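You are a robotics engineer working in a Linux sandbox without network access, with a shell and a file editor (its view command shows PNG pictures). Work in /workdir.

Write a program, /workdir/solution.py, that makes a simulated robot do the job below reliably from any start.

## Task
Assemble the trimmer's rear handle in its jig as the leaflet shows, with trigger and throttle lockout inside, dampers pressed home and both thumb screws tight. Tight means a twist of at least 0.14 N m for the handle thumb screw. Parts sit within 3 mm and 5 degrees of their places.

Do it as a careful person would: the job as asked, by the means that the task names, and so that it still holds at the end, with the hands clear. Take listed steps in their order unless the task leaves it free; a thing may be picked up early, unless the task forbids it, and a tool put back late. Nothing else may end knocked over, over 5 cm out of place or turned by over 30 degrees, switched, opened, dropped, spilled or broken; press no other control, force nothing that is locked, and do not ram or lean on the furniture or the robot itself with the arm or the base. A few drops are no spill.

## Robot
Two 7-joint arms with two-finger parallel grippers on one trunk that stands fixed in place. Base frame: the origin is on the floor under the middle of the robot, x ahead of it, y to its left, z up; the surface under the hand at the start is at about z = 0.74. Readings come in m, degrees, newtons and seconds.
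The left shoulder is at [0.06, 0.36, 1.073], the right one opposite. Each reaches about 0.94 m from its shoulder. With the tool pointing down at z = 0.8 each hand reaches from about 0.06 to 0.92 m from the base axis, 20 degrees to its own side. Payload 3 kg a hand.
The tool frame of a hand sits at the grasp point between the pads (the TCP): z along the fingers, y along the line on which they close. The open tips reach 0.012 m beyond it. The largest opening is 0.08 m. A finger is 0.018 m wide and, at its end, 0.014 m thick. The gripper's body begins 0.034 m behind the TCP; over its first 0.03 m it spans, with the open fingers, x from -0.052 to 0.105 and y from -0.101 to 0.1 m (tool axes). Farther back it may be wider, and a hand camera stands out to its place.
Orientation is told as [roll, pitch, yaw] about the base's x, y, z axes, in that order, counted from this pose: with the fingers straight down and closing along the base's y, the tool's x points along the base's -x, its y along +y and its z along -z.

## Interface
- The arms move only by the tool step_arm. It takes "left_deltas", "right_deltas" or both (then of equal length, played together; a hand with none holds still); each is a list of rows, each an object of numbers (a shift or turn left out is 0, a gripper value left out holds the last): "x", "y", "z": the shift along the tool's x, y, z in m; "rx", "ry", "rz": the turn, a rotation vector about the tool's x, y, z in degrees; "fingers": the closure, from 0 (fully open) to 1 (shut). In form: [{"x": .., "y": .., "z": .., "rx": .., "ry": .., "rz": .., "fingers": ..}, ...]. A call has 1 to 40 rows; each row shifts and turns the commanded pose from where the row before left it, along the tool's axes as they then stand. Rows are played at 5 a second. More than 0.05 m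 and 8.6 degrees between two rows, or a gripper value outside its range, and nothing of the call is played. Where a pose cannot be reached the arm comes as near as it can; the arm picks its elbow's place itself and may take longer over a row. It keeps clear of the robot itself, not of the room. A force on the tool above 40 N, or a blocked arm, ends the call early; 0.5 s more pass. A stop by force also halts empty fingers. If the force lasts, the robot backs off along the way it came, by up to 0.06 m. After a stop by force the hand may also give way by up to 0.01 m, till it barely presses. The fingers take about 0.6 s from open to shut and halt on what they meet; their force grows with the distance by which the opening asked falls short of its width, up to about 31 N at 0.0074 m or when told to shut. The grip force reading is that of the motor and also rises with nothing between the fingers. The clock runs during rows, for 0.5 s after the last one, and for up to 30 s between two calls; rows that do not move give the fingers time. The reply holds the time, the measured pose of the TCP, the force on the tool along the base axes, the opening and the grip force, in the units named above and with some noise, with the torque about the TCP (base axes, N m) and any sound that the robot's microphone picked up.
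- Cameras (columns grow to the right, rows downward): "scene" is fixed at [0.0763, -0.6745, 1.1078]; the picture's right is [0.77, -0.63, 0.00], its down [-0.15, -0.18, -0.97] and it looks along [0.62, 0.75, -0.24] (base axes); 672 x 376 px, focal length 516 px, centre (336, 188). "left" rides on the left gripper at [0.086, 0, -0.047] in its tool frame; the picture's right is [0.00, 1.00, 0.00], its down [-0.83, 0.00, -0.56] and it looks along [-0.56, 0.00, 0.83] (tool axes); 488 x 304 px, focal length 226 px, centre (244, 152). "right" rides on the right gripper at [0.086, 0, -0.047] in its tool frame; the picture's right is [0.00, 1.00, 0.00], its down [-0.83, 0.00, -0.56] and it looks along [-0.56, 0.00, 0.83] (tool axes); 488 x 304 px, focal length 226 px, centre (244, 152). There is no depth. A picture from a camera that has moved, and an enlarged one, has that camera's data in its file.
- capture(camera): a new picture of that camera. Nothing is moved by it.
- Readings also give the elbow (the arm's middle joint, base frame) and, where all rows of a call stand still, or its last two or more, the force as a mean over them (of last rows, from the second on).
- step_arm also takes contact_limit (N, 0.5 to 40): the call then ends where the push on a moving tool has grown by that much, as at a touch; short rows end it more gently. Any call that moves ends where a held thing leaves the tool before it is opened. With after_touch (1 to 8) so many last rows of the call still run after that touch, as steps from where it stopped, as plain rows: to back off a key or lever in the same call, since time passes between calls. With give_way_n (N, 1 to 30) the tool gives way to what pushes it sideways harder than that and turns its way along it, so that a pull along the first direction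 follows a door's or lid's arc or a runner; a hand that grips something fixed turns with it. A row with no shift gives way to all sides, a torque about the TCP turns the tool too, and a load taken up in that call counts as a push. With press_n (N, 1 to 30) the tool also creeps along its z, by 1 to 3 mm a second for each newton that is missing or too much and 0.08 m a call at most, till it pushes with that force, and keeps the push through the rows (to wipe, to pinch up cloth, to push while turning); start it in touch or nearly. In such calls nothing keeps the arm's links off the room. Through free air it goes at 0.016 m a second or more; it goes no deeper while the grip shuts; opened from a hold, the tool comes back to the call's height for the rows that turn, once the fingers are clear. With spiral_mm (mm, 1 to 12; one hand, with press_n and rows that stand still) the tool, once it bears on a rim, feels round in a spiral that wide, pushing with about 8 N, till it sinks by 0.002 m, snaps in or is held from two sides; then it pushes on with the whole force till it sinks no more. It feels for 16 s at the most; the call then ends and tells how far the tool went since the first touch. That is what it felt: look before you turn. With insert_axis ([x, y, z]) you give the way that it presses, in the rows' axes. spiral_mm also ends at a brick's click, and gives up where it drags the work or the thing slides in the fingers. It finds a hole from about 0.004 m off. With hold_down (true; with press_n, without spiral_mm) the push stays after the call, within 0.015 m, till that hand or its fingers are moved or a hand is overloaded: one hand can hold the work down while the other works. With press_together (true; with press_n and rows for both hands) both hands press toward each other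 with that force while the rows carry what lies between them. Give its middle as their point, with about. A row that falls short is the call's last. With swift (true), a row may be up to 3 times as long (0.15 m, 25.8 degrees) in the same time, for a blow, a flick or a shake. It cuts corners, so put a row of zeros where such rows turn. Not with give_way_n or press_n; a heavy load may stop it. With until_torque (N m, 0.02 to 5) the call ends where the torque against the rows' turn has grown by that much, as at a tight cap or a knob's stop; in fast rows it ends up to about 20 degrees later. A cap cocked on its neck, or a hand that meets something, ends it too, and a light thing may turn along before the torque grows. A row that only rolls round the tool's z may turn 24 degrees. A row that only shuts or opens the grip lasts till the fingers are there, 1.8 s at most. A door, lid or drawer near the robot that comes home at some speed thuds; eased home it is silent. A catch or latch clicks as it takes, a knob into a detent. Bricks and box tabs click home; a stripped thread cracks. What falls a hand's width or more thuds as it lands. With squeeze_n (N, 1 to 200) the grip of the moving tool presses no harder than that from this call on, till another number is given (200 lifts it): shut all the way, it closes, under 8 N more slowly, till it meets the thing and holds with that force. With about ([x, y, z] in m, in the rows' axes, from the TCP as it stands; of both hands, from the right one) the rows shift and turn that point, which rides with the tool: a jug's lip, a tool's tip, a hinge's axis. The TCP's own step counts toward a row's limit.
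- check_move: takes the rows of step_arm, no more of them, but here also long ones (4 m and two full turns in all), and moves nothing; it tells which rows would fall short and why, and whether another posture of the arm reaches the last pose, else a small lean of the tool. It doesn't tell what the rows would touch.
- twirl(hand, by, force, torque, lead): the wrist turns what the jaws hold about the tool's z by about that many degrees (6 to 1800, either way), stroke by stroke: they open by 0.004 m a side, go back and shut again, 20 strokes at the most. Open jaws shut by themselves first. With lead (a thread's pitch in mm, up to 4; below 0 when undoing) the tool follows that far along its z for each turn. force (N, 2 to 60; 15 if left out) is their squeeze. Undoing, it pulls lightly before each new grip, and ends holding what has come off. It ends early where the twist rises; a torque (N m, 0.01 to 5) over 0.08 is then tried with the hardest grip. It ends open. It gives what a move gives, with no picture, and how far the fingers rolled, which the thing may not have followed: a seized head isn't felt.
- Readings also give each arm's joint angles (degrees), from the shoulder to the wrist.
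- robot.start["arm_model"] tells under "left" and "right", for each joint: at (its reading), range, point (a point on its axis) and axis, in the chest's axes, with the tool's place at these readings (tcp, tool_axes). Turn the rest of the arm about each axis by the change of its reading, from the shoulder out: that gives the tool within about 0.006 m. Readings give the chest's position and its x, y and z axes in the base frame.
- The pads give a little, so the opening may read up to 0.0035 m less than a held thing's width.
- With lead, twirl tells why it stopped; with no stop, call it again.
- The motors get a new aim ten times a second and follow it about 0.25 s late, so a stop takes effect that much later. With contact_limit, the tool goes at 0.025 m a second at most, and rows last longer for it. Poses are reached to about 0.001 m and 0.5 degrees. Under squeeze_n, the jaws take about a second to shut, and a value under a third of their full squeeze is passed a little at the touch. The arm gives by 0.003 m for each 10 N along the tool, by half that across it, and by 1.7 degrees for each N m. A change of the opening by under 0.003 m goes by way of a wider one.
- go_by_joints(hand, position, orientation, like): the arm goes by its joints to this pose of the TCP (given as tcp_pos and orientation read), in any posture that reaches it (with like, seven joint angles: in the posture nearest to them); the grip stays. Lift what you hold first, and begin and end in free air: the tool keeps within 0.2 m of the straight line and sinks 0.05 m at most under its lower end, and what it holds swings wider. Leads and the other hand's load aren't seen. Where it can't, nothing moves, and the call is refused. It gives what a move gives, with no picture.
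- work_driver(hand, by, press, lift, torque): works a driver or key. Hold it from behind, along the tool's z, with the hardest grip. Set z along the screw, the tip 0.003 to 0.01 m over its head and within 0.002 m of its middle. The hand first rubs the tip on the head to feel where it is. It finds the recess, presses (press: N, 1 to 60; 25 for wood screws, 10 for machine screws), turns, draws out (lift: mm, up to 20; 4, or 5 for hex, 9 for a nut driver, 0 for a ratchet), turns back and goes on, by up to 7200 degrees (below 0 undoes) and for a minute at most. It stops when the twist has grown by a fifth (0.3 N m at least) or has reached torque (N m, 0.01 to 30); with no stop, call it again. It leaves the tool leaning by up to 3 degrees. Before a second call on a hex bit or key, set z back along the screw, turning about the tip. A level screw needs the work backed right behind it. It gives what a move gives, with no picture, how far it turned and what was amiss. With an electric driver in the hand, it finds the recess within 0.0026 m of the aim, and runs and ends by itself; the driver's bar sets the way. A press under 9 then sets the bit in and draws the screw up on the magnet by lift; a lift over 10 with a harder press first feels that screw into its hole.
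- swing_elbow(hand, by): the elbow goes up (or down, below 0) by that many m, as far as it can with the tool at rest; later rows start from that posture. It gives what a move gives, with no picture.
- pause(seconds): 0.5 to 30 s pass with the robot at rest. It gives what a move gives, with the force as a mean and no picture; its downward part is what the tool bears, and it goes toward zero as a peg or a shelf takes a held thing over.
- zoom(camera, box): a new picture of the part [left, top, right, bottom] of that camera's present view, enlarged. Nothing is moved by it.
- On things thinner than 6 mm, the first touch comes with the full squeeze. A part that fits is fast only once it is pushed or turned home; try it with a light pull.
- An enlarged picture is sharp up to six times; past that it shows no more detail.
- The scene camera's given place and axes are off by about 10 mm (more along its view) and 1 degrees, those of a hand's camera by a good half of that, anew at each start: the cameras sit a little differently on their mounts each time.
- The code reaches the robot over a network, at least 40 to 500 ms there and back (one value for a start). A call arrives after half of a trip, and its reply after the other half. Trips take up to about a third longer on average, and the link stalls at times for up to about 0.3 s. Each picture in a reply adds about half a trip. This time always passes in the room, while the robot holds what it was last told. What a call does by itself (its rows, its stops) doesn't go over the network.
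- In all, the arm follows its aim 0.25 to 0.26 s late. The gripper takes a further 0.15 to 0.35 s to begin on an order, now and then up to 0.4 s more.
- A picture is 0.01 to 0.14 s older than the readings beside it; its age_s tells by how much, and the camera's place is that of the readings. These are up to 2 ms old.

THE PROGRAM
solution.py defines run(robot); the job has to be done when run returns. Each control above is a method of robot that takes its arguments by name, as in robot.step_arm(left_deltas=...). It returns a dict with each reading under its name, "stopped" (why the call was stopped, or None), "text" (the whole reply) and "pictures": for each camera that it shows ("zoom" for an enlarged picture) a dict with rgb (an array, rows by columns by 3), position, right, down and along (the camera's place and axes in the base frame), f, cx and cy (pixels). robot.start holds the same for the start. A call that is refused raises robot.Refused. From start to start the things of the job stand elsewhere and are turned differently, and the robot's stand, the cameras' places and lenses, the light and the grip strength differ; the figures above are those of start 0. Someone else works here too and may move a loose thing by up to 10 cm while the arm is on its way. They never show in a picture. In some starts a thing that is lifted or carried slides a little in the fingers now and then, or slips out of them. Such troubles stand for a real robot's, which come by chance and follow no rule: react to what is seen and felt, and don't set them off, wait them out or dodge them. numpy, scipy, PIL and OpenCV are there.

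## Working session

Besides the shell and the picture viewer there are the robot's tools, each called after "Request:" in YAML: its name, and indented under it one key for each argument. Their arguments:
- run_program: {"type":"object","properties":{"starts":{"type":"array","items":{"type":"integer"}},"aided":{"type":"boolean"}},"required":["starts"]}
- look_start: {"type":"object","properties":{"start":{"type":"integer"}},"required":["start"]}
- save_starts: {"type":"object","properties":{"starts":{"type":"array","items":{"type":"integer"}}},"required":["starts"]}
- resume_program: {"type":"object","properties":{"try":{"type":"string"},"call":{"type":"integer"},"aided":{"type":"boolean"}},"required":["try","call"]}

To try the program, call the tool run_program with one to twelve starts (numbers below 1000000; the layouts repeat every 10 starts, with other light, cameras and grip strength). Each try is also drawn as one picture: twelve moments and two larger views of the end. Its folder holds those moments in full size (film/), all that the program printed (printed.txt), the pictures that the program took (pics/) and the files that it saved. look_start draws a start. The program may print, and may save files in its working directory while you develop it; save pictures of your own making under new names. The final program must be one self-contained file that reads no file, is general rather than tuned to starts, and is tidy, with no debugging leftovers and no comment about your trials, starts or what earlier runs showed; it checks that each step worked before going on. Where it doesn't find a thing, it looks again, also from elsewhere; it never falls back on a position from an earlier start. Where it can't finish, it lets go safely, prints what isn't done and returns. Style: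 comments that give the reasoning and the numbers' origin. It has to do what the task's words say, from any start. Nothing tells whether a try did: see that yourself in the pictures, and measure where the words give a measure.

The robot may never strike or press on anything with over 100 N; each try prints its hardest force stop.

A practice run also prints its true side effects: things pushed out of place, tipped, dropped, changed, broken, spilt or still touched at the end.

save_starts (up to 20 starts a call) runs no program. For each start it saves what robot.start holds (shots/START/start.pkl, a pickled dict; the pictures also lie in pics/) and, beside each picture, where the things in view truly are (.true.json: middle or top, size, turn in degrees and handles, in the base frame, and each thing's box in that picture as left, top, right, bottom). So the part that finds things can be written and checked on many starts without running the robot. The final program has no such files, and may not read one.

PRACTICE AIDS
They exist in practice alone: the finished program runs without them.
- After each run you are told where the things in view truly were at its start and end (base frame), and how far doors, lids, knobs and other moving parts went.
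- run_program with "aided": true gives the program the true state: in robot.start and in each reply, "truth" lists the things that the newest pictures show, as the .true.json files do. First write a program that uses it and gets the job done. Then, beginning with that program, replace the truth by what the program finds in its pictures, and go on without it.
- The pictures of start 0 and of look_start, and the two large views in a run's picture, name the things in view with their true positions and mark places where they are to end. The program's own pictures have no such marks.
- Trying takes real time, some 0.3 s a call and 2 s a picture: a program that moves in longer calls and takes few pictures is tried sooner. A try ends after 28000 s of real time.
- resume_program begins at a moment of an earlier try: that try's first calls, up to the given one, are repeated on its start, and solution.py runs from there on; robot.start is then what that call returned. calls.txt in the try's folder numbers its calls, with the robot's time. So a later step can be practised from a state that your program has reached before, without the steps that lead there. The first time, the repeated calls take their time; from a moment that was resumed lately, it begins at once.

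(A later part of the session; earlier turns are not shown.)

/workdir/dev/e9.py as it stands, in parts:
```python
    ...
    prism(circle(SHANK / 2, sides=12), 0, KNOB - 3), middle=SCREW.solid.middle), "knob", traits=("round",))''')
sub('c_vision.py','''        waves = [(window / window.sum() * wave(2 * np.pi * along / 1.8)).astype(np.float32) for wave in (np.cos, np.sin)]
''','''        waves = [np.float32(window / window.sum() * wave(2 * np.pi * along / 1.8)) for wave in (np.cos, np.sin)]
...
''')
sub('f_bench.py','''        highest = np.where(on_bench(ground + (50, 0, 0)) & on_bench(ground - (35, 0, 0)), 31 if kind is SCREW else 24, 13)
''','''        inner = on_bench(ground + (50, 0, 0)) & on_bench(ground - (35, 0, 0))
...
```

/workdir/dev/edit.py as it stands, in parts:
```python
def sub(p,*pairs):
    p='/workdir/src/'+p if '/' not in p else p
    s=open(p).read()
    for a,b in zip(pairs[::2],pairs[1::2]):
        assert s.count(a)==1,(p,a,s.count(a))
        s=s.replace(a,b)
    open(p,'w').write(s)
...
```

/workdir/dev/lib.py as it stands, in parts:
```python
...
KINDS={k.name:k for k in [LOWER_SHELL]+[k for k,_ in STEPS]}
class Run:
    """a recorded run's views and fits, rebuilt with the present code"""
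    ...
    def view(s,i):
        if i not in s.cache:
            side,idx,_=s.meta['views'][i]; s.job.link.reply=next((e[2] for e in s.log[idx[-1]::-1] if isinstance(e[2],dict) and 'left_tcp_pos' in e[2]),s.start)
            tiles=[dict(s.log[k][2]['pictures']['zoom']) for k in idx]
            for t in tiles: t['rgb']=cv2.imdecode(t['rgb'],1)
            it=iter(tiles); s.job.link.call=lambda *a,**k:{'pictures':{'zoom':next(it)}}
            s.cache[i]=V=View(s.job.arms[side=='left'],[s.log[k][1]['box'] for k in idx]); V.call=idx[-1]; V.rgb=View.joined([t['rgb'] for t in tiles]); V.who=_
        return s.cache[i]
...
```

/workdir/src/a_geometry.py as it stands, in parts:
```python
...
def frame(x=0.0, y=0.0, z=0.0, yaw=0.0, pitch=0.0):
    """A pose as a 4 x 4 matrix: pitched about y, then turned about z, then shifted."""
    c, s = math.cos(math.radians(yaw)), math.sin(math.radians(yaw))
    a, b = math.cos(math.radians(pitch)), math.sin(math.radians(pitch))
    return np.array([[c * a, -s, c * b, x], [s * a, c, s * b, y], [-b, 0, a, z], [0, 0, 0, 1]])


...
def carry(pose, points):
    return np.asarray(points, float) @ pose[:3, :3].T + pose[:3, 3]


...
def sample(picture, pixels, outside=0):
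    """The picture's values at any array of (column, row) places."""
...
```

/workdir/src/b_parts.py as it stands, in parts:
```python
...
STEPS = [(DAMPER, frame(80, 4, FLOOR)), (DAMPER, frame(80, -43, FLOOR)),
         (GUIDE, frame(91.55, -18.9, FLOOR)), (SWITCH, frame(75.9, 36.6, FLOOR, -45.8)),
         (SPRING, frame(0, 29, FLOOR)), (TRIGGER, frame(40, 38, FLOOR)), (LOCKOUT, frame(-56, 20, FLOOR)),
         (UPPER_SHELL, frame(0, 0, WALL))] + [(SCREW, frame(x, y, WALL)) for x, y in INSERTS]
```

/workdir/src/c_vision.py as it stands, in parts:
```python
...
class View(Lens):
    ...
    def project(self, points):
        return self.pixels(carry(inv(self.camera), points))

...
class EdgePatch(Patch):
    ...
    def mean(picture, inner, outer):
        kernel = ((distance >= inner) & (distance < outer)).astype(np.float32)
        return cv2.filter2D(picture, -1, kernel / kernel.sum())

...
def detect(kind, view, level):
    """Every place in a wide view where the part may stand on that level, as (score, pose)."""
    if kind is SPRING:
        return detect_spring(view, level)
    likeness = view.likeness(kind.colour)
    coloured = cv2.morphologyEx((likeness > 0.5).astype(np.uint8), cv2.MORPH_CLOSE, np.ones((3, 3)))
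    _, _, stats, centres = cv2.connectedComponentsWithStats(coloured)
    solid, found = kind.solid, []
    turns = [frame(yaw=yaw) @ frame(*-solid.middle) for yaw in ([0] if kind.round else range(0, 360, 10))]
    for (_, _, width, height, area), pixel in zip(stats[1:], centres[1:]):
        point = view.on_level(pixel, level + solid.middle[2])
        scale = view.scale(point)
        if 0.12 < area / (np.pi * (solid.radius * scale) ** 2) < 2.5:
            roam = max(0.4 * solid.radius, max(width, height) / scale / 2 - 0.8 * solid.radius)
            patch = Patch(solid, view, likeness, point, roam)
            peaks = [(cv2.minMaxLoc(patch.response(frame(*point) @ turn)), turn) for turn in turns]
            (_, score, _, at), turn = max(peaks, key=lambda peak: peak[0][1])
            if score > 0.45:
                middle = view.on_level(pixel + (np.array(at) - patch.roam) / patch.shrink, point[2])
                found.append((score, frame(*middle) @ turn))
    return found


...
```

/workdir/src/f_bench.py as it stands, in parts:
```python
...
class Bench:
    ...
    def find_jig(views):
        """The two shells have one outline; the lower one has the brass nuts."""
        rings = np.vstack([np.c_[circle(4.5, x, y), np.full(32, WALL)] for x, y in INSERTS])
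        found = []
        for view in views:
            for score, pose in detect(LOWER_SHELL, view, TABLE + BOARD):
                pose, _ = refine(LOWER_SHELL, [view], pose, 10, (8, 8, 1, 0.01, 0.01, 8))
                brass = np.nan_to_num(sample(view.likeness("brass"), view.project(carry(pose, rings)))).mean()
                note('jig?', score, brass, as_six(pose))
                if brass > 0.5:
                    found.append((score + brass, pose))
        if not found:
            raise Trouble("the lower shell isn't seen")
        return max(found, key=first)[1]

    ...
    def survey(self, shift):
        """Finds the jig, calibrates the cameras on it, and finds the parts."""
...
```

```bash
cd /workdir/dev; cat > t67.py <<'E'
# candidate scores, true and false, per kind, on recorded surveys
from lib import *
import lib, os
seen={}
for d in sorted(glob.glob('/workdir/runs/*/log.pkl')):
    n=d.split('/')[-2]
    if os.path.exists(f'../runs/{n}/meta.pkl') and int(n[:3])>=17: seen[int(n.split('start')[1])]=n
NAMES={'upper shell':'upper handle','throttle lockout':'lockout','trigger':'trigger','stop switch':'stop sw','cable guide':'guide','damper':'damper','thumb screw':'handle thumb','return spring':'return spring'}
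res={k:[] for k in NAMES}; jig=[]
for s,n in sorted(seen.items()):
    if len(sys.argv)>1 and str(s) not in sys.argv[1:]: continue
    r=Run(n); things={}
    if r.job.bench.jig is None: continue
    for R in [r.start]+[e[2] for e in r.log[:45] if isinstance(e[2],dict)]:
        for t in R.get('truth',[]): things.setdefault((t['name'],tuple(np.round(t['centre'][:2],2))),t)
    notes=[]; lib.note=lambda *a:notes.append(a)
    b=r.job.bench; views=[r.view(i) for i in range(6)]
    mounts=[a.mount for a in r.job.arms]
    for a in r.job.arms: a.mount=np.eye(4); a.calibrated=False
    try: b.find_jig(views)
    except Trouble: pass
    for a,m in zip(r.job.arms,mounts): a.mount=m; a.calibrated=True
    J=[(round(float(x[1]),2),round(float(x[2]),2),bool(np.linalg.norm(np.array(x[3][:2])-b.jig[:2,3])<25)) for x in notes if x[0]=='jig?']
    print(s,'jig',[j[:2] for j in J if j[2]],'other',[j[:2] for j in J if not j[2]])
    b.scan=lambda s:views; b.find_jig=lambda v:b.jig; b.map_bench=lambda v:None; b.survey(0)
    for x in notes:
        if x[0] in NAMES:
            K=KINDS[x[0]]; T=[np.array(t['centre'][:2])*1000 for (nm,_),t in things.items() if NAMES[x[0]] in nm]
            ok=[any(np.linalg.norm(carry(frame(p[1],p[2],0,p[3]),K.solid.middle)[:2]-t)<12 for t in T) for p in x[1]]
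            cnt=sum(K is o for o,_ in STEPS)
            if not T: ok=[i<cnt for i in range(len(ok))]
            tr=sorted([p[0] for p,o in zip(x[1],ok) if o]+[0,0])[-cnt]; fa=max([p[0] for p,o in zip(x[1],ok) if not o]+[0])
            res[x[0]].append((tr,fa,s))
for k,v in res.items(): print(k,'lowest true',sorted(v)[:4],'highest false',sorted(v,key=lambda x:-x[1])[:3])
E
time ./py t67.py
```

```text
1 jig [(0.72, 0.73), (0.7, 1.0)] other [(0.6, 0.13)]
3 jig [(0.69, 1.0), (0.5, 0.5), (0.76, 1.0)] other [(0.62, 0.0), (0.51, 0.0), (0.7, 0.0), (0.65, 0.0)]
5 jig [(0.75, 1.0), (0.71, 1.0)] other [(0.67, 0.0), (0.54, 0.0)]
7 jig [(0.54, 1.0), (0.63, 1.0), (0.51, 0.5), (0.73, 0.71)] other [(0.7, 0.0)]
8 jig [(0.66, 0.65), (0.75, 1.0)] other [(0.61, 0.1)]
9 jig [(0.68, 1.0), (0.74, 1.0)] other [(0.57, 0.0), (0.62, 0.0), (0.64, 0.03), (0.47, 0.0)]
10 jig [(0.72, 1.0), (0.69, 1.0)] other [(0.51, 0.0), (0.62, 0.0), (0.51, 0.0)]
14 jig [(0.46, 0.5), (0.72, 0.96), (0.74, 0.83)] other [(0.5, 0.0), (0.55, 0.0), (0.47, 0.0)]
15 jig [(0.71, 0.67), (0.69, 0.66)] other [(0.62, 0.06), (0.55, 0.02)]
17 jig [(0.6, 1.0), (0.62, 1.0), (0.51, 0.5), (0.75, 0.94)] other [(0.67, 0.0)]
19 jig [(0.66, 0.8), (0.72, 1.0)] other [(0.58, 0.0), (0.58, 0.0), (0.6, 0.07), (0.48, 0.0)]
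24 jig [(0.72, 0.9), (0.71, 0.63)] other [(0.51, 0.0), (0.52, 0.0), (0.48, 0.0)]
26 jig [(0.71, 0.99), (0.5, 0.5), (0.76, 1.0)] other [(0.64, 0.04)]
30 jig [(0.73, 0.65), (0.73, 1.0)] other [(0.6, 0.0), (0.71, 0.0), (0.57, 0.0)]
31 jig [(0.76, 1.0), (0.72, 1.0)] other [(0.67, 0.0)]
32 jig [(0.55, 0.78), (0.56, 1.0), (0.65, 0.56), (0.68, 1.0)] other [(0.62, 0.0)]
33 jig [(0.66, 1.0), (0.48, 0.49), (0.73, 0.81)] other [(0.56, 0.0), (0.48, 0.0), (0.64, 0.08), (0.59, 0.0)]
34 jig [(0.73, 0.95), (0.76, 1.0)] other [(0.55, 0.0), (0.53, 0.0), (0.46, 0.0)]
35 jig [(0.73, 1.0), (0.71, 1.0)] other [(0.64, 0.0), (0.53, 0.01)]
36 jig [(0.68, 0.71), (0.5, 0.5), (0.76, 1.0)] other [(0.69, 0.0)]
37 jig [(0.55, 1.0), (0.6, 1.0), (0.74, 0.73)] other [(0.63, 0.0)]
38 jig [(0.72, 0.99), (0.75, 1.0)] other [(0.7, 0.0)]
39 jig [(0.7, 1.0), (0.73, 1.0)] other [(0.59, 0.0), (0.66, 0.0), (0.65, 0.0), (0.47, 0.05)]
40 jig [(0.46, 0.73), (0.73, 1.0), (0.71, 1.0)] other [(0.51, 0.0), (0.63, 0.0), (0.51, 0.0)]
41 jig [(0.71, 0.63), (0.69, 0.59)] other [(0.59, 0.12)]
44 jig [(0.73, 0.65), (0.72, 0.82)] other [(0.55, 0.0), (0.54, 0.0), (0.48, 0.0)]
45 jig [(0.76, 1.0), (0.72, 0.67)] other [(0.63, 0.0), (0.55, 0.02)]
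46 jig [(0.67, 1.0), (0.5, 0.5), (0.46, 0.5), (0.76, 1.0)] other [(0.69, 0.0)]
47 jig [(0.63, 1.0), (0.65, 0.94), (0.48, 0.5), (0.74, 0.68)] other [(0.68, 0.0)]
48 jig [(0.67, 0.31), (0.68, 0.45)] other [(0.62, 0.08)]
49 jig [(0.65, 0.51), (0.73, 0.97)] other [(0.53, 0.0), (0.56, 0.24), (0.61, 0.16), (0.47, 0.06)]
50 jig [(0.74, 1.0), (0.71, 1.0)] other [(0.53, 0.0), (0.61, 0.0), (0.54, 0.0)]
upper shell lowest true [(0, 0, 48), (0.5, 0, 8), (0.52, 0, 38), (0.53, 0, 37)] highest false [(0.57, 0, 1), (0.75, 0, 3), (0.64, 0, 5)]
throttle lockout lowest true [(0.96, 0, 50), (0.97, 0, 30), (0.97, 0, 40), (0.98, 0, 10)] highest false [(1.05, 0, 1), (1.11, 0, 3), (1.06, 0, 5)]
trigger lowest true [(0.89, 0, 41), (0.97, 0, 1), (1.01, 0, 15), (1.04, 0, 10)] highest false [(0.97, 0, 1), (1.08, 0, 3), (1.1, 0, 5)]
stop switch lowest true [(0.87, 0, 26), (0.87, 0, 46), (0.88, 0, 36), (0.97, 0, 47)] highest false [(1.08, 0, 1), (0.98, 0, 3), (1.08, 0, 5)]
cable guide lowest true [(0.74, 0, 9), (0.77, 0, 49), (0.78, 0, 19), (0.78, 0, 39)] highest false [(1.03, 0.71, 40), (0.98, 0.68, 45), (0.97, 0.67, 35)]
damper lowest true [(0.77, 0, 35), (0.77, 0, 45), (0.79, 0, 5), (0.79, 0, 15)] highest false [(0.97, 0, 1), (0.82, 0, 3), (0.79, 0, 5)]
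thumb screw lowest true [(0.6, 0, 10), (0.62, 0, 40), (0.63, 0, 50), (0.7, 0, 30)] highest false [(0.97, 0, 1), (0.83, 0, 3), (0.97, 0, 5)]
return spring lowest true [(0.69, 0.77, 17), (0.7, 0.72, 47), (0.77, 0.65, 7), (0.82, 0.66, 37)] highest false [(1.04, 0.77, 15), (0.69, 0.77, 17), (0.7, 0.72, 47)]
real	2m52.240s
user	2m50.358s
sys	0m2.624s
```

```bash
cd /workdir/src; sed -n 1,290p g_job.py
```

```text
# ---------------------------------------------------------------- the job

HOVER = 60.0  # from this far over a grip the camera sees the part clear of the open fingers
TRIES = 20  # transfers for one step


class Hold:
    """A part in the fingers: its pose in the tool's frame, and a picture of it there."""

    def __init__(self, arm, part, width, pose, view, upright):
        self.arm, self.part, self.width, self.pose, self.view = arm, part, width, pose, view
        self.origin, self.upright = view.tool @ pose, upright

    def tool_for(self, goal):
        return goal @ inv(self.pose)

    def check(self):
        """Looks whether the part has slid in the fingers, and if so where to. Returns whether it has."""
        kind, view = self.part.kind, View(self.arm, self.view.boxes)
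        shift, same, best = slide(kind, self.view, view, self.pose)
        pose, share = refine(kind, [view], view.tool @ self.pose, 4, (2, 0.5, 2, 2, 6, 2), view.tool)
        note('  hold', shift, same, best, 'fit', as_six(inv(view.tool) @ pose @ inv(self.pose)), share, self.arm.opening)
        if same > 0.2 and (np.linalg.norm(shift) < 0.4 or best - same < 0.08):
            return False
        note('  SLID')
        if kind is SPRING:  # it has no outline to fit, but if it has slid straight down the shift tells how far
            place = view.tool @ self.pose
            down = np.diff(view.project(carry(place, [(0, 0, 9), (0, 0, 8)])), axis=0)[0] / view.scale(view.tool[:3, 3])
            sunk = shift @ down / (down @ down)
            pose, share = raised(place, -sunk), best - np.linalg.norm(shift - sunk * down) / 2
            note('  sunk', sunk, share)
        if share < 0.25:
            self.upright = False
            raise Trouble(f"the {kind.name} isn't seen as it was in the fingers")
        self.pose, self.view = inv(view.tool) @ pose, view
        return True


class Job:
    def __init__(self, robot):
        self.link = Link(robot)
        self.arms = [Arm(self.link, "right"), Arm(self.link, "left")]
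        self.bench, self.hold = Bench(self.arms), None
        self.shaken = False  # whether something has fallen since the parts in the jig were last checked

    # -------- choosing how to move a part

    def habits(self, part, tools):
        """Further costs of tool poses at the part. A grip that has failed counts as bad, and of equal ones
        that which a hand is already over comes first."""
        costs = np.array([np.abs(arm.twist(tools) - arm.twist(arm.pose)) / 400
                          + 0.6 * (np.linalg.norm(tools[:, :3] - raised(arm.pose, -HOVER)[:3], axis=(1, 2)) > 20)
                          for arm in self.arms])
        for failed in part.failed:
            costs += 6 * (np.linalg.norm((tools - part.pose @ failed)[:, :3] * (20, 20, 20, 1), axis=(1, 2)) < 10)
        return costs

    def plan(self, part, seat):
        """The part's next transfer, and whether it ends at the seat."""
        heights = self.bench.heights(part)
        # At the seat the fingers stay over the lower shell's wall.
        walled = Heights(heights.grid).stamp(LOWER_SHELL.solid, self.bench.jig)
        planners = [self.plan_upright, self.plan_toppled, functools.partial(self.plan_toppled, twisted=True)]
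        for planner in planners[0 if part.upright else 1:]:
            transfer, direct = planner(part, seat, heights, walled)
            if np.isfinite(transfer.cost):
                note('plan', part.kind.name, transfer.arm.side, 'direct' if direct else f'via {transfer.goal[:2, 3].round()} lean {lean_of(transfer.goal):.0f}', 'cost', transfer.cost, 'pitch', pitch_of(part.pose @ transfer.grip), pitch_of(transfer.goal @ (transfer.grip if transfer.held is None else inv(transfer.held))), 'yaw', yaw_of(transfer.grip), 'grip', transfer.grip[:3, 3], transfer.width)
                return transfer, direct
        part.lost, part.refusals = True, part.refusals + 1  # it may have been misjudged
        raise (Trouble if part.refusals < 3 else Missing)(f"there is no way to take the {part.kind.name}")

    def plan_upright(self, part, seat, heights, walled):
        """Straight to the seat where one grip serves at both ends, else to a free spot from which one does."""
        kind, arms, grips = part.kind, self.arms, upright_grips(part.kind)
        taking = grips.costs_at(part.pose, heights, arms) + self.habits(part, part.pose @ grips.tools)
        seating = grips.costs_at(seat, walled, arms, 0.5)
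        best, direct = best_transfer(grips, arms, taking, seat, seating, kind.any_yaw), True
        detour = 5.0 if kind is not SCREW else 15.0  # a screw stands badly on its tip
        if best.cost > detour + 3:
            for rest in self.bench.rests(part, heights)[::12 if kind.any_yaw else 1]:
                there = grips.costs_at(rest, heights, arms)
                away = best_transfer(grips, arms, taking, rest, there, kind.any_yaw)
                cost = detour + away.cost + best_transfer(grips, arms, there, seat, seating, kind.any_yaw).cost
                if cost < best.cost - 0.2:
                    best, direct = away._replace(cost=cost), False
        return best, direct

    def plan_toppled(self, part, seat, heights, walled, twisted=False):
        """A part that lies or leans is taken with the tool tipped one way, and left on the bare table with
        it tipped the other way. A screw whose lean is sure goes straight to its hole if it can."""
        kind, grips = part.kind, toppled_grips(part.kind, part.pose, twisted)
        if not grips:
            return NO_WAY, False
        picks, helds, widths, costs = grips
        taking = grip_costs(picks, widths, heights, self.arms) + self.habits(part, picks) + costs

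        def cheapest(costs, goals_for, room, least):
            found = NO_WAY
            for arm, own in zip(self.arms, costs):
                for k in own.argsort()[:40]:
                    if own[k] < found.cost:
                        goals = goals_for(k)
                        there = grip_costs(goals @ inv(helds[k]), np.full(len(goals), widths[k]), room, [arm], least)
                        total = own[k] + there[0] + np.arange(len(goals)) / 100  # the better spots come first
                        if total.min() < found.cost - 0.2:
                            grip = inv(part.pose) @ picks[k]
                            found = Transfer(total.min(), arm, grip, widths[k], goals[total.argmin()], helds[k])
            return found

        leaving, tools = righting(kind, picks, helds)
        bar = (taking + leaving).min() + 12 * part.misses - 25  # dragging is for very poor grips, or after misses
        if bar > (costs + leaving).min():
            transfer = self.plan_drag(part, heights, picks, widths, costs + leaving)
            if transfer.cost < bar:
                return transfer, False
        if kind is SCREW and not twisted and round(lean_of(part.pose), 4) in (0, *SCREW_RESTS):
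            seats = np.array([seat @ frame(yaw=yaw) for yaw in range(0, 360, 15)])
            tilt = np.degrees(np.arccos(-helds[:, 2, 2].clip(-1, 1)))  # the tool's lean at the seat
            transfer = cheapest(taking + np.where(tilt < 50, tilt / 20, np.inf), lambda _: seats, walled, 1)
            if np.isfinite(transfer.cost):
                return transfer, True
        spots = self.bench.rests(part, heights)

        def goals_for(k):
            tipped = tools[k] @ helds[k]
            return np.array(spots) @ frame(*kind.solid.middle[:2] - carry(tipped, kind.solid.middle)[:2]) @ tipped

        return cheapest(taking + leaving, goals_for, heights, PLAYS[0]) if spots else NO_WAY, False

    def plan_drag(self, part, heights, picks, widths, costs):
        """Where the fingers don't fit round a part, their tips can still press on it and drag it to where
        they do. This is a transfer of no width, which costs what the best of these grips will cost there."""
        best, points = NO_WAY, part.points
        tools, pressing = presses(points[points[:, 2] > points[:, 2].max() - 0.7])
        pressing = pressing + grip_costs(tools, np.zeros(len(tools)), Heights(), self.arms)
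        core = (points + part.middle) / 2  # its rim may scrape along a wall
        for heading in range(0, 360, 20):
            free = np.ones(len(tools), bool)
            for length in range(0, 25, 3):
                shift = frame(*length * frame(yaw=heading)[:3, 0])
                free[free] = heights.clears(raised(shift @ tools[free], 0.4), 0)
                if not free.any() or (heights.at(carry(shift, core)) > core[:, 2]).any():
                    break
                if length and length % 6 == 0:
                    again = sum(np.linalg.norm(carry(shift, part.middle) - tried) < 8 for tried in part.drags)
                    there = (grip_costs(shift @ picks, widths, heights, self.arms) + costs).min()
                    total = np.where(free, pressing, np.inf) + there + length / 6 + 8 * again
                    a, k = np.unravel_index(total.argmin(), total.shape)
                    if total[a, k] < best.cost:
                        best = Transfer(total[a, k], self.arms[a], inv(part.pose) @ tools[k], 0, shift @ part.pose)
        return best

    # -------- taking a part

    @staticmethod
    def confirm(part, pose, fits):
        if not fits:
            part.lost, part.done = True, False
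            raise Trouble(f"the {part.kind.name} isn't where it was")
        part.pose = pose

    def measure(self, part, views, reach, least):
        """Fits an upright part's place and yaw to close views. The spring is seen better from above."""
        if part.kind is not SPRING:
            spread = (5, 5, 0.2, 0.01, 0.01, 0.01 if part.kind.round else 10)
            pose, share = refine(part.kind, views, part.pose, reach, spread, heights=self.bench.heights(part))
            note('  measured', part.kind.name, len(views), as_six(pose), 'change', pose[:3, 3] - part.pose[:3, 3], share)
            self.confirm(part, pose, share > least)

    def measure_spring(self, part):
        """Looks straight down the spring's bore, from two sides, to see which way its legs point."""
        arm = self.bench.arms_by_distance(part.middle)[0]
        views = self.bench.look_round(arm, carry(part.pose, (0, 0, SPRING_TOP)), 8, ((150, 34), (90, 34)))
        pose, plain = spring_from_above(views, part.pose)
        note('  spring', as_six(pose), plain)
        self.confirm(part, pose, plain > 0.3)

    def approach(self, part, seat):
        """Goes over the part and looks, until the plan holds for where the part really is. One that has
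        toppled has only just been looked at from all sides."""
        if part.kind is SPRING and part.upright:
            self.measure_spring(part)
        view = None
        for _ in range(6):
            transfer, direct = self.plan(part, seat)
            arm, over = transfer.arm, raised(part.pose @ transfer.grip, HOVER)
            shift, angle = arm.miss(over)
            if view and view.arm is arm and np.linalg.norm(shift) < 15 and angle < 15:
                return transfer, direct, view
            self.bench.use(arm)
            arm.travel(over, opening=80)
            if not part.upright or not transfer.width:
                return transfer, direct, None
            view = arm.look(part.points, 12)
            self.measure(part, [view], 6, 0.35)
        raise Trouble(f"the {part.kind.name} can't be approached")

    def drag(self, part, transfer):
        """A push of 3 N makes the pads' rubber take the part along, and moves nothing else."""
        arm, touch = transfer.arm, part.pose @ transfer.grip
        part.drags.append(carry(transfer.goal, part.kind.solid.middle))
        part.lost, part.misses, self.shaken = True, 0, True
        arm.move(raised(touch, 12), opening=0)
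        arm.align(raised(touch, 12), 1.0, (0, 0, 12), 4)
        if arm.lower(raised(touch, -4), 2):
            arm.press(3)
            arm.press(3, arm.rows([transfer.goal @ inv(part.pose) @ arm.pose], 1.5), contact_limit=10)
        arm.move(raised(arm.pose, 30))

    @staticmethod
    def holds(kind, transfer):
        """Whether the fingers have halted at the part's width. One that had toppled may have turned between them."""
        if transfer.held is None:
            return -4.5 < transfer.arm.opening - transfer.width < 3
        x, y, z = carry(transfer.held, outline(kind)).T
        return transfer.arm.opening > min(np.ptp(y[(np.abs(x) < 9.5) & (z < 12)]) / 2, 10)

    def take(self, part, transfer, view):
        """Grips the part, and sees how it sits in the fingers."""
        arm, kind, upright = transfer.arm, part.kind, transfer.held is None
        pick = part.pose @ transfer.grip
        part.failed.append(transfer.grip)
        part.misses += 1
        above = raised(pick, max(part.points[:, 2].max() + 19 - pick[2, 3], 5))
        arm.move(above, opening=self.bench.heights(part).widest(pick, transfer.width))
        arm.align(above, 1.0, (0, 0, 12), 4)
        part.lost = not upright  # if this fails, it may well have been nudged
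        if arm.lower(pick, 4) and arm.miss(pick)[0][2] < -1.5:
            raise Trouble(f"the fingers met something over the {kind.name}")
        if upright:
            self.measure(part, [view, arm.look(part.points)], 2, 0.1)
        arm.align(part.pose @ transfer.grip, 0.8, (0, 0, 12), 4)
        arm.set_opening(0)
        arm.play([{"z": 0.0}])
        note('  shut', arm.opening, arm.read('grasp_force'), arm.read('ft_force'))
        if not self.holds(kind, transfer):
            part.lost = True
            raise Trouble(f"the fingers closed to {arm.opening:.0f} mm on the {kind.name}")
        view, held = arm.look(part.points), transfer.held
        if upright and kind is SPRING:  # the fingers have only centred it
            held = inv(view.tool) @ part.pose
            held[1, 3] = 0
        elif upright:
            spread = (1, 2, 0.1, 0.5, 0.5, 0.01 if kind.round else 4)
            held = inv(view.tool) @ refine(kind, [view], part.pose, 3, spread, heights=self.bench.heights(part))[0]
            note('  in hand', as_six(inv(transfer.grip @ held)))
        arm.held_width, part.seat, part.done, part.lost = arm.opening, None, False, False
        part.misses, part.drags = 0, []
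        if upright:  # else the grip has only worked once the part stands
            part.failed = []
        self.hold = Hold(arm, part, transfer.width, held, view, upright)

    # -------- leaving a part

    def bring(self, goal, height):
        """Lifts the held part clear and carries it to that height over the goal."""
        hold = self.hold
        hold.arm.move(raised(hold.arm.pose, 24), step=6)
        hold.arm.travel(raised(hold.tool_for(goal), height + 15), carry(hold.pose, hold.part.kind.points))

    def release(self, arm, opening):
        """Takes the push off (the arm gives 0.3 mm for each newton), opens a little and rises."""
        push = arm.read("ft_force")[2]
        if push > 3:
            arm.play(arm.rows([raised(arm.pose, 0.3 * (push - 1))]))
        arm.held_width = self.hold = None
        arm.set_opening(max(opening, arm.opening + 3.4))  # a change under 3 mm would go by way of a wider one
        across = arm.pose[:3, 1]
        arm.move(frame(*20 * ((0, 0, 1) - across[2] * across)) @ arm.pose, step=10)  # along the pads, if they slant
        arm.move(raised(arm.pose, HOVER - 20), opening=80)

    def let_go(self, goal):
        arm, part = self.hold.arm, self.hold.part
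        part.pose, part.upright = goal, lean_of(goal) < 1
        self.release(arm, self.bench.heights(part).widest(arm.pose, self.hold.width))

    def set_down(self, rest):
        """Leaves the held part on the table, by touch. Unless it was taken upright, it is left from
        higher up, and it has yet to be seen how it then lies."""
        hold, arm = self.hold, self.hold.arm
        self.bring(rest, 15)
        if hold.upright:
            hold.check()
        goal, (over, under) = hold.tool_for(rest), (8, 6) if hold.upright else (20, 1.5)
        arm.move(raised(goal, over))
        arm.align(raised(goal, over), 1.5, tries=3)
        arm.lower(raised(goal, -under), 3)
        self.let_go(rest)
```

```bash
cd /workdir/dev; cp -r ../src ../src_036; cat > e1.py <<'E'
from edit import *
sub('c_vision.py','''    likeness = view.likeness(kind.colour)
    coloured =''','''    # A dark top that mirrors the lamp keeps only half of its likeness.
    likeness = (view.likeness(kind.colour) * (1.6 if kind.colour == "dark grey" else 1)).clip(0, 1)
    coloured =''')
sub('f_bench.py','''                brass = np.nan_to_num(sample(view.likeness("brass"), view.project(carry(pose, rings)))).mean()
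''','''                grey = sample(view.likeness("grey"), view.project(carry(pose, rings)), np.nan)
                brass = np.nan_to_num(1 - grey).mean()  # bright or dull, by what it mirrors, but never grey
''')
E
cat edit.py | head -20; ./py e1.py; sed -i 's/int(n\[:3\])>=17/int(n[:3])>=17/' t67.py; (./py t67.py 8 10 14 15 17 19 24 26 30 31 32 33 34 35 > o1.txt &  ./py t67.py 36 37 38 39 40 41 44 45 46 47 48 49 50 > o2.txt; wait); cat o1.txt o2.txt | grep -v -E "^(throttle|trigger|stop|cable|damper)"
```

```text
def sub(p,*pairs):
    p='/workdir/src/'+p if '/' not in p else p
    s=open(p).read()
    for a,b in zip(pairs[::2],pairs[1::2]):
        assert s.count(a)==1,(p,a,s.count(a))
        s=s.replace(a,b)
    open(p,'w').write(s)
def between(p,a,b,new):
    p='/workdir/src/'+p
    s=open(p).read(); assert s.count(a)==1,(a,s.count(a)); i=s.index(a); j=s.index(b,i) if b else len(s)
    open(p,'w').write(s[:i]+new+s[j:])
8 jig [(0.66, 0.73), (0.75, 1.0)] other [(0.61, 0.4)]
10 jig [(0.72, 1.0), (0.69, 1.0)] other [(0.51, 0.18), (0.62, 0.1), (0.51, 0.12)]
14 jig [(0.46, 0.5), (0.72, 0.98), (0.74, 0.89)] other [(0.5, 0.03), (0.55, 0.04), (0.47, 0.05)]
15 jig [(0.71, 0.85), (0.69, 0.96)] other [(0.62, 0.35), (0.55, 0.14)]
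17 jig [(0.6, 1.0), (0.62, 1.0), (0.51, 0.5), (0.75, 0.94)] other [(0.67, 0.1)]
19 jig [(0.66, 0.99), (0.72, 1.0)] other [(0.58, 0.16), (0.58, 0.12), (0.6, 0.28), (0.48, 0.04)]
24 jig [(0.72, 0.94), (0.71, 0.79)] other [(0.51, 0.04), (0.52, 0.05), (0.48, 0.05)]
26 jig [(0.71, 1.0), (0.5, 0.5), (0.76, 1.0)] other [(0.64, 0.22)]
30 jig [(0.73, 0.76), (0.73, 1.0)] other [(0.6, 0.11), (0.71, 0.03), (0.57, 0.07)]
31 jig [(0.76, 1.0), (0.72, 1.0)] other [(0.67, 0.11)]
32 jig [(0.55, 1.0), (0.56, 1.0), (0.65, 0.63), (0.68, 1.0)] other [(0.62, 0.08)]
33 jig [(0.66, 1.0), (0.48, 0.5), (0.73, 0.99)] other [(0.56, 0.18), (0.48, 0.09), (0.64, 0.31), (0.59, 0.17)]
34 jig [(0.73, 1.0), (0.76, 1.0)] other [(0.55, 0.01), (0.53, 0.04), (0.46, 0.05)]
35 jig [(0.73, 1.0), (0.71, 1.0)] other [(0.64, 0.14), (0.53, 0.13)]
upper shell lowest true [(0.91, 0, 31), (0.95, 0, 8), (0.95, 0, 14), (1.0, 0, 10)] highest false [(0.95, 0, 8), (1.0, 0, 10), (0.95, 0, 14)]
thumb screw lowest true [(0.77, 0, 30), (0.77, 0, 33), (0.78, 0, 10), (0.94, 0, 8)] highest false [(0.95, 0.51, 35), (0.94, 0, 8), (0.78, 0, 10)]
return spring lowest true [(0.69, 0.77, 17), (1.0, 0.56, 33), (1.0, 0.63, 8), (1.02, 0.63, 32)] highest false [(1.04, 0.77, 15), (0.69, 0.77, 17), (1.12, 0.71, 31)]
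36 jig [(0.68, 0.94), (0.5, 0.5), (0.76, 1.0)] other [(0.69, 0.06)]
37 jig [(0.55, 1.0), (0.6, 1.0), (0.74, 0.79)] other [(0.63, 0.15)]
38 jig [(0.72, 1.0), (0.75, 1.0)] other [(0.7, 0.05)]
39 jig [(0.7, 1.0), (0.73, 1.0)] other [(0.59, 0.12), (0.66, 0.1), (0.65, 0.08), (0.47, 0.21)]
40 jig [(0.46, 0.73), (0.73, 1.0), (0.71, 1.0)] other [(0.51, 0.17), (0.63, 0.05), (0.51, 0.09)]
41 jig [(0.71, 0.78), (0.69, 0.81)] other [(0.59, 0.36)]
44 jig [(0.73, 0.68), (0.72, 0.87)] other [(0.55, 0.04), (0.54, 0.03), (0.48, 0.05)]
45 jig [(0.76, 1.0), (0.72, 0.99)] other [(0.63, 0.11), (0.55, 0.14)]
46 jig [(0.67, 1.0), (0.5, 0.5), (0.46, 0.5), (0.76, 1.0)] other [(0.69, 0.04)]
47 jig [(0.63, 1.0), (0.65, 1.0), (0.48, 0.5), (0.74, 0.82)] other [(0.68, 0.1)]
48 jig [(0.67, 0.46), (0.68, 0.74)] other [(0.62, 0.39)]
49 jig [(0.65, 0.6), (0.73, 1.0)] other [(0.53, 0.14), (0.56, 0.49), (0.61, 0.39), (0.47, 0.22)]
50 jig [(0.74, 1.0), (0.71, 1.0)] other [(0.53, 0.19), (0.61, 0.07), (0.54, 0.13)]
upper shell lowest true [(0.81, 0, 41), (0.87, 0, 48), (0.96, 0, 38), (0.99, 0, 40)] highest false [(1.02, 0, 36), (1.02, 0, 37), (0.96, 0, 38)]
thumb screw lowest true [(0.8, 0, 50), (0.82, 0, 40), (0.88, 0, 37), (0.88, 0, 38)] highest false [(0.99, 0.48, 45), (1.0, 0.47, 39), (1.0, 0.46, 49)]
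return spring lowest true [(0.7, 0.72, 47), (0.82, 0.66, 37), (0.95, 0.62, 48), (0.98, 0.54, 46)] highest false [(0.7, 0.72, 47), (0.82, 0.66, 37), (1.1, 0.65, 50)]
```

```bash
cd /workdir/dev; cat > e2.py <<'E'
from edit import *
sub('f_bench.py','''                grey = sample(view.likeness("grey"), view.project(carry(pose, rings)), np.nan)
                brass = np.nan_to_num(1 - grey).mean()  # bright or dull, by what it mirrors, but never grey
''','''                brass = np.nan_to_num(sample(view.likeness("brass"), view.project(carry(pose, rings)))).mean()
''','''                if brass > 0.5:
''','''                if brass > 0.3:  # a nut that mirrors the lamp or the hand hardly counts, so one has to do
''')
E
./py e2.py; cd ../src; sed -n 290,520p g_job.py
```

```text
        self.let_go(rest)
        hold.part.lost = hold.part.laid = not hold.upright

    def hover(self, seat):
        """Brings the held part squarely over its seat, allowing for any slide in the fingers."""
        hold, arm = self.hold, self.hold.arm
        for _ in range(3):
            over = raised(hold.tool_for(seat), hold.part.kind.entry + 3)
            arm.move(over)
            arm.align(over, 0.45, hold.pose[:3, 3], 8)
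            if not hold.check():
                break
        note('  aligned', carry(over, hold.pose[:3, 3]) - carry(arm.pose, hold.pose[:3, 3]), arm.miss(over)[1])

    def gap(self, seat):
        """How far the held part is over its seat."""
        return -self.hold.arm.miss(self.hold.tool_for(seat))[0][2]

    def press_in(self, seat, spiral):
        """Lowers the held part onto its pin or into its pocket, feeling for it if it doesn't go in."""
        arm, kind = self.hold.arm, self.hold.part.kind
        arm.lower(raised(self.hold.tool_for(seat), -2), 5)
        if kind is DAMPER and 1.5 < self.gap(seat) < kind.entry - 4:  # on its pin, and not yet over the catch
            arm.press(12)
        if self.gap(seat) > 2:
            arm.press(12, spiral_mm=spiral)
        note('  gap', self.gap(seat), arm.miss(self.hold.tool_for(seat))[0])
        return self.gap(seat) < 3 or "snap" in self.link.heard

    def slip_in(self, seat, spiral):
        """Lowers a screw into its hole, to 3 mm over its nut. The thread catches at the first touch, and if the
        screw is still held then, that jerks the handle and turns the spring. The robot's own spiral would push
        on to the nut, so the hole is felt for in single steps: 0.9 mm apart, on turns that are as far apart."""
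        arm, goal = self.hold.arm, self.hold.tool_for(seat)
        level = np.inf
        for radius in np.sqrt(np.arange(0, (0.75 * spiral) ** 2, 0.9 ** 2 / np.pi)):
            if radius:
                arm.press(3, arm.rows([frame(*radius * frame(yaw=360 * radius / 0.9)[:2, 0], self.gap(seat)) @ goal]))
            if self.gap(seat) < level - 0.7:
                arm.lower(raised(arm.pose, 3 - self.gap(seat)) if radius else raised(goal, 3), 3)
                level = self.gap(seat)
                note('  gap', level, radius, arm.miss(goal)[0])
            if level < 8:
                return True
        return False

    def insert(self, seat):
        """Brings the held part to its seat and leaves it there. Each new try feels further round."""
        arm, kind = self.hold.arm, self.hold.part.kind
        self.bring(seat, kind.entry + 3)
        self.hold.check()
        self.link.heard = ""
        for spiral in (3, 4, 6):
            self.hover(seat)
            if (self.slip_in if kind is SCREW else self.press_in)(seat, spiral):
                self.let_go(seat)
                return
            arm.move(raised(arm.pose, kind.entry + 3 - self.gap(seat)), step=6)
        raise Trouble(f"the {kind.name} doesn't go in")

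    def sits(self, part, views):
        """Whether the part is seen in its seat, well within the 3 mm and 5 degrees allowed. Views from
        above tell place and yaw; one aslant also tells the height."""
        kind, seat = part.kind, self.bench.jig @ part.seat
        if kind is SPRING:
            self.measure_spring(part)
        else:
            spread = (3, 3, 3 if len(views) > 1 else 0.01, 0.01, 0.01, 0.01 if kind.round else 6)
            pose, share = refine(kind, views, eased(part.pose, kind.solid.middle, 180), 4, spread,
                                 heights=self.bench.heights(part))
            note('  share', share)
            self.confirm(part, pose, share > 0.35)
        shift = part.middle - carry(seat, kind.solid.middle)
        angle = 0 if kind.any_yaw else wrap(yaw_of(part.pose) - yaw_of(seat))
        note('  sits', kind.name, shift, angle, 'time', self.link.reply['time_s'])
        return np.linalg.norm(shift[:2]) < 2.5 and shift[2] < 3.5 and abs(angle) < 3.5

    def grip_in_place(self, part):
        """The arm and the upright tool pose for the highest grip on a part in the jig."""
        grips = upright_grips(part.kind)
        costs = grips.costs_at(part.pose, self.bench.heights(part), self.arms, 0.5)
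        costs[:, (np.abs(grips.tools[:, 2, 0]) > 0.01) | (grips.tools[:, 2, 3] < part.kind.tips[-1] + 11)] = np.inf
        a, g = np.unravel_index(costs.argmin(), costs.shape)
        self.bench.use(self.arms[a])
        return self.arms[a], part.pose @ grips.tools[g]

    def feel_top(self, part, force=4):
        """Presses on the part with the shut fingertips; returns how much lower than thought it is."""
        arm, touch = self.grip_in_place(part)
        touch[2, 3] = part.points[:, 2].max() + 12
        return arm.feel(touch, force)

    def tighten(self, screw):
        """Turns the screw in until the twist has risen. 0.2 N m leaves room over the 0.14 asked for the
        wrist's noise. The thread takes six turns of 1 mm, so the knob must then be felt that much lower."""
        arm, pick = self.grip_in_place(screw)
        arm.travel(raised(pick, 20), opening=32)
        arm.align(raised(pick, 20), 0.5)
        arm.lower(pick, 4)
        for _ in range(6):
            reply = self.link.call("twirl", hand=arm.side, by=1800, force=15, torque=0.2, lead=1.0)
            note('  twirl', arm.miss(pick)[0], reply['stopped'], reply.get('fingers rolled'), reply.get('heard'), arm.opening)
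            if reply["stopped"]:
                break
        self.release(arm, 32)
        if "torque asked" not in (reply["stopped"] or "") or not 3.5 < self.feel_top(screw) < 9:
            screw.lost = bool(reply["stopped"])  # one that has only spun is put in again
            return False
        screw.pose = raised(screw.pose, -6)
        return True

    # -------- the steps

    def inspect(self, arm, views=(), first=None):
        """Looks down on the open jig, and takes up again the step of any part that has left its seat."""
        above = self.bench.look_at_jig(arm)
        self.shaken = False
        for part in self.bench.known:
            if part.seat is not None:
                part.done = self.sits(part, [*views, above] if part is first else [above])

    def finish(self, arm, part, seat, views):
        """For a part at its seat: what is left of its step, and whether the step has worked."""
        part.seat = seat
        if part.kind is SCREW:
            return self.tighten(part)
        if part.kind is UPPER_SHELL:
            sits = self.sits(part, views + self.bench.look_round(arm, part.middle, part.kind.solid.radius, [(165, 34)]))
            if sits:  # it may have drawn the lower shell along
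                self.bench.jig = frame(*part.pose[:2, 3], self.bench.jig[2, 3], yaw_of(part.pose))
            return sits
        self.inspect(arm, views, part)
        if part.done and part.kind is DAMPER and "snap" not in self.link.heard:
            part.pose, part.done = self.bench.jig @ seat, False
            return self.feel_top(part, 25) > -1 or "snap" in self.link.heard
        return part.done

    def attempt(self, kind, seat):
        """One transfer toward that step. A part that is astray comes before another of its kind."""
        bench, place = self.bench, self.bench.jig @ seat
        part = min((part for part in bench.parts if part.kind is kind and not part.done), key=lambda part: (
            not part.lost, part.upright and part.pose[2, 3] < bench.table + 1, math.dist(part.middle, place[:3, 3])))
        arm = bench.arms_by_distance(place[:3, 3])[0]
        if part.lost:
            part.seat = None
            bench.search(part)
            for other, own in STEPS:  # it may have fallen right into a seat
                shift = carry(inv(bench.jig @ own), part.pose[:3, 3])
                if other is kind and part.upright and np.linalg.norm(shift) < 4:
                    self.link.heard = ""
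                    views = bench.look_round(arm, part.middle, kind.solid.radius, [(140, 0)])
                    part.done = self.finish(arm, part, own, views)
                    return
        if kind is UPPER_SHELL and self.shaken and part.pose[2, 3] < bench.table + 1:
            self.inspect(arm)
            return
        transfer, direct, view = self.approach(part, place)
        if not transfer.width:
            self.drag(part, transfer)
            return
        self.take(part, transfer, view)
        if direct:
            self.insert(transfer.goal)
            part.done = self.finish(transfer.arm, part, seat, [transfer.arm.look(part.points)])
        else:
            self.set_down(transfer.goal)

    def recover(self):
        """After trouble: puts what is still held back where it came from, and lifts the hands clear."""
        hold = self.hold
        if hold and hold.arm.held_width:
            self.set_down(hold.origin)
        elif hold:  # the arm stops some 50 mm beyond the place where a part slipped out
            pose = hold.arm.pose @ hold.pose
            back = hold.origin[:2, 3] - pose[:2, 3]
            hold.part.pose, hold.part.lost = frame(*back * 50 / max(50, np.linalg.norm(back))) @ pose, True
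            self.hold, self.shaken = None, True
        for arm in self.arms:
            if arm.pose[2, 3] < CRUISE - 5:
                if arm.read("grasp_force") > 5:
                    arm.set_opening(arm.opening + 7)
                arm.move(raised(arm.pose, CRUISE - arm.pose[2, 3]), step=15)

    def open_steps(self):
        return [k for k, (_, seat) in enumerate(STEPS)
                if not any(part.done and part.seat is seat for part in self.bench.parts)]

    def assemble(self):
        """Works at the first step that is open, until none is."""
        tries = collections.Counter()
        while self.open_steps():
            step = self.open_steps()[0] if self.bench.others is not None else "survey"
            if tries[step] == (4 if step == "survey" else TRIES):
                raise Missing(f"{tries[step]} tries have failed")
            tries[step] += 1
            try:
                self.recover()
                if step == "survey":
                    self.bench.survey(25 * (tries[step] - 1))
                else:
                    self.attempt(*STEPS[step])
            except (Trouble, ValueError, cv2.error) as trouble:  # the last two where a picture gives nothing to fit
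                print(f"Trying again: {trouble}.")
                note('TROUBLE', trouble)

    def retire(self):
        """Leaves nothing in the fingers, and both hands clear of the work."""
        for action in [self.recover] * 2 + [self.lay_down] + [arm.park for arm in self.arms]:
            try:
                action()
            except Trouble as trouble:
                print(f"While clearing away: {trouble}.")

    def lay_down(self):
        """The last resort for a part that is still held: down until it touches, and let go there."""
        if self.hold:
            arm = self.hold.arm
            arm.lower(raised(arm.pose, TABLE - arm.pose[2, 3]), 3)
            self.release(arm, self.hold.width + 8)


def run(robot):
    job = Job(robot)
    try:
        job.assemble()
        print("The handle is assembled and both thumb screws are tight.")
    except Missing as reason:
        print(f"Stopped: {reason}. Not done: {', '.join(STEPS[k][0].name for k in job.open_steps())}.")
    finally:
        job.retire()
```

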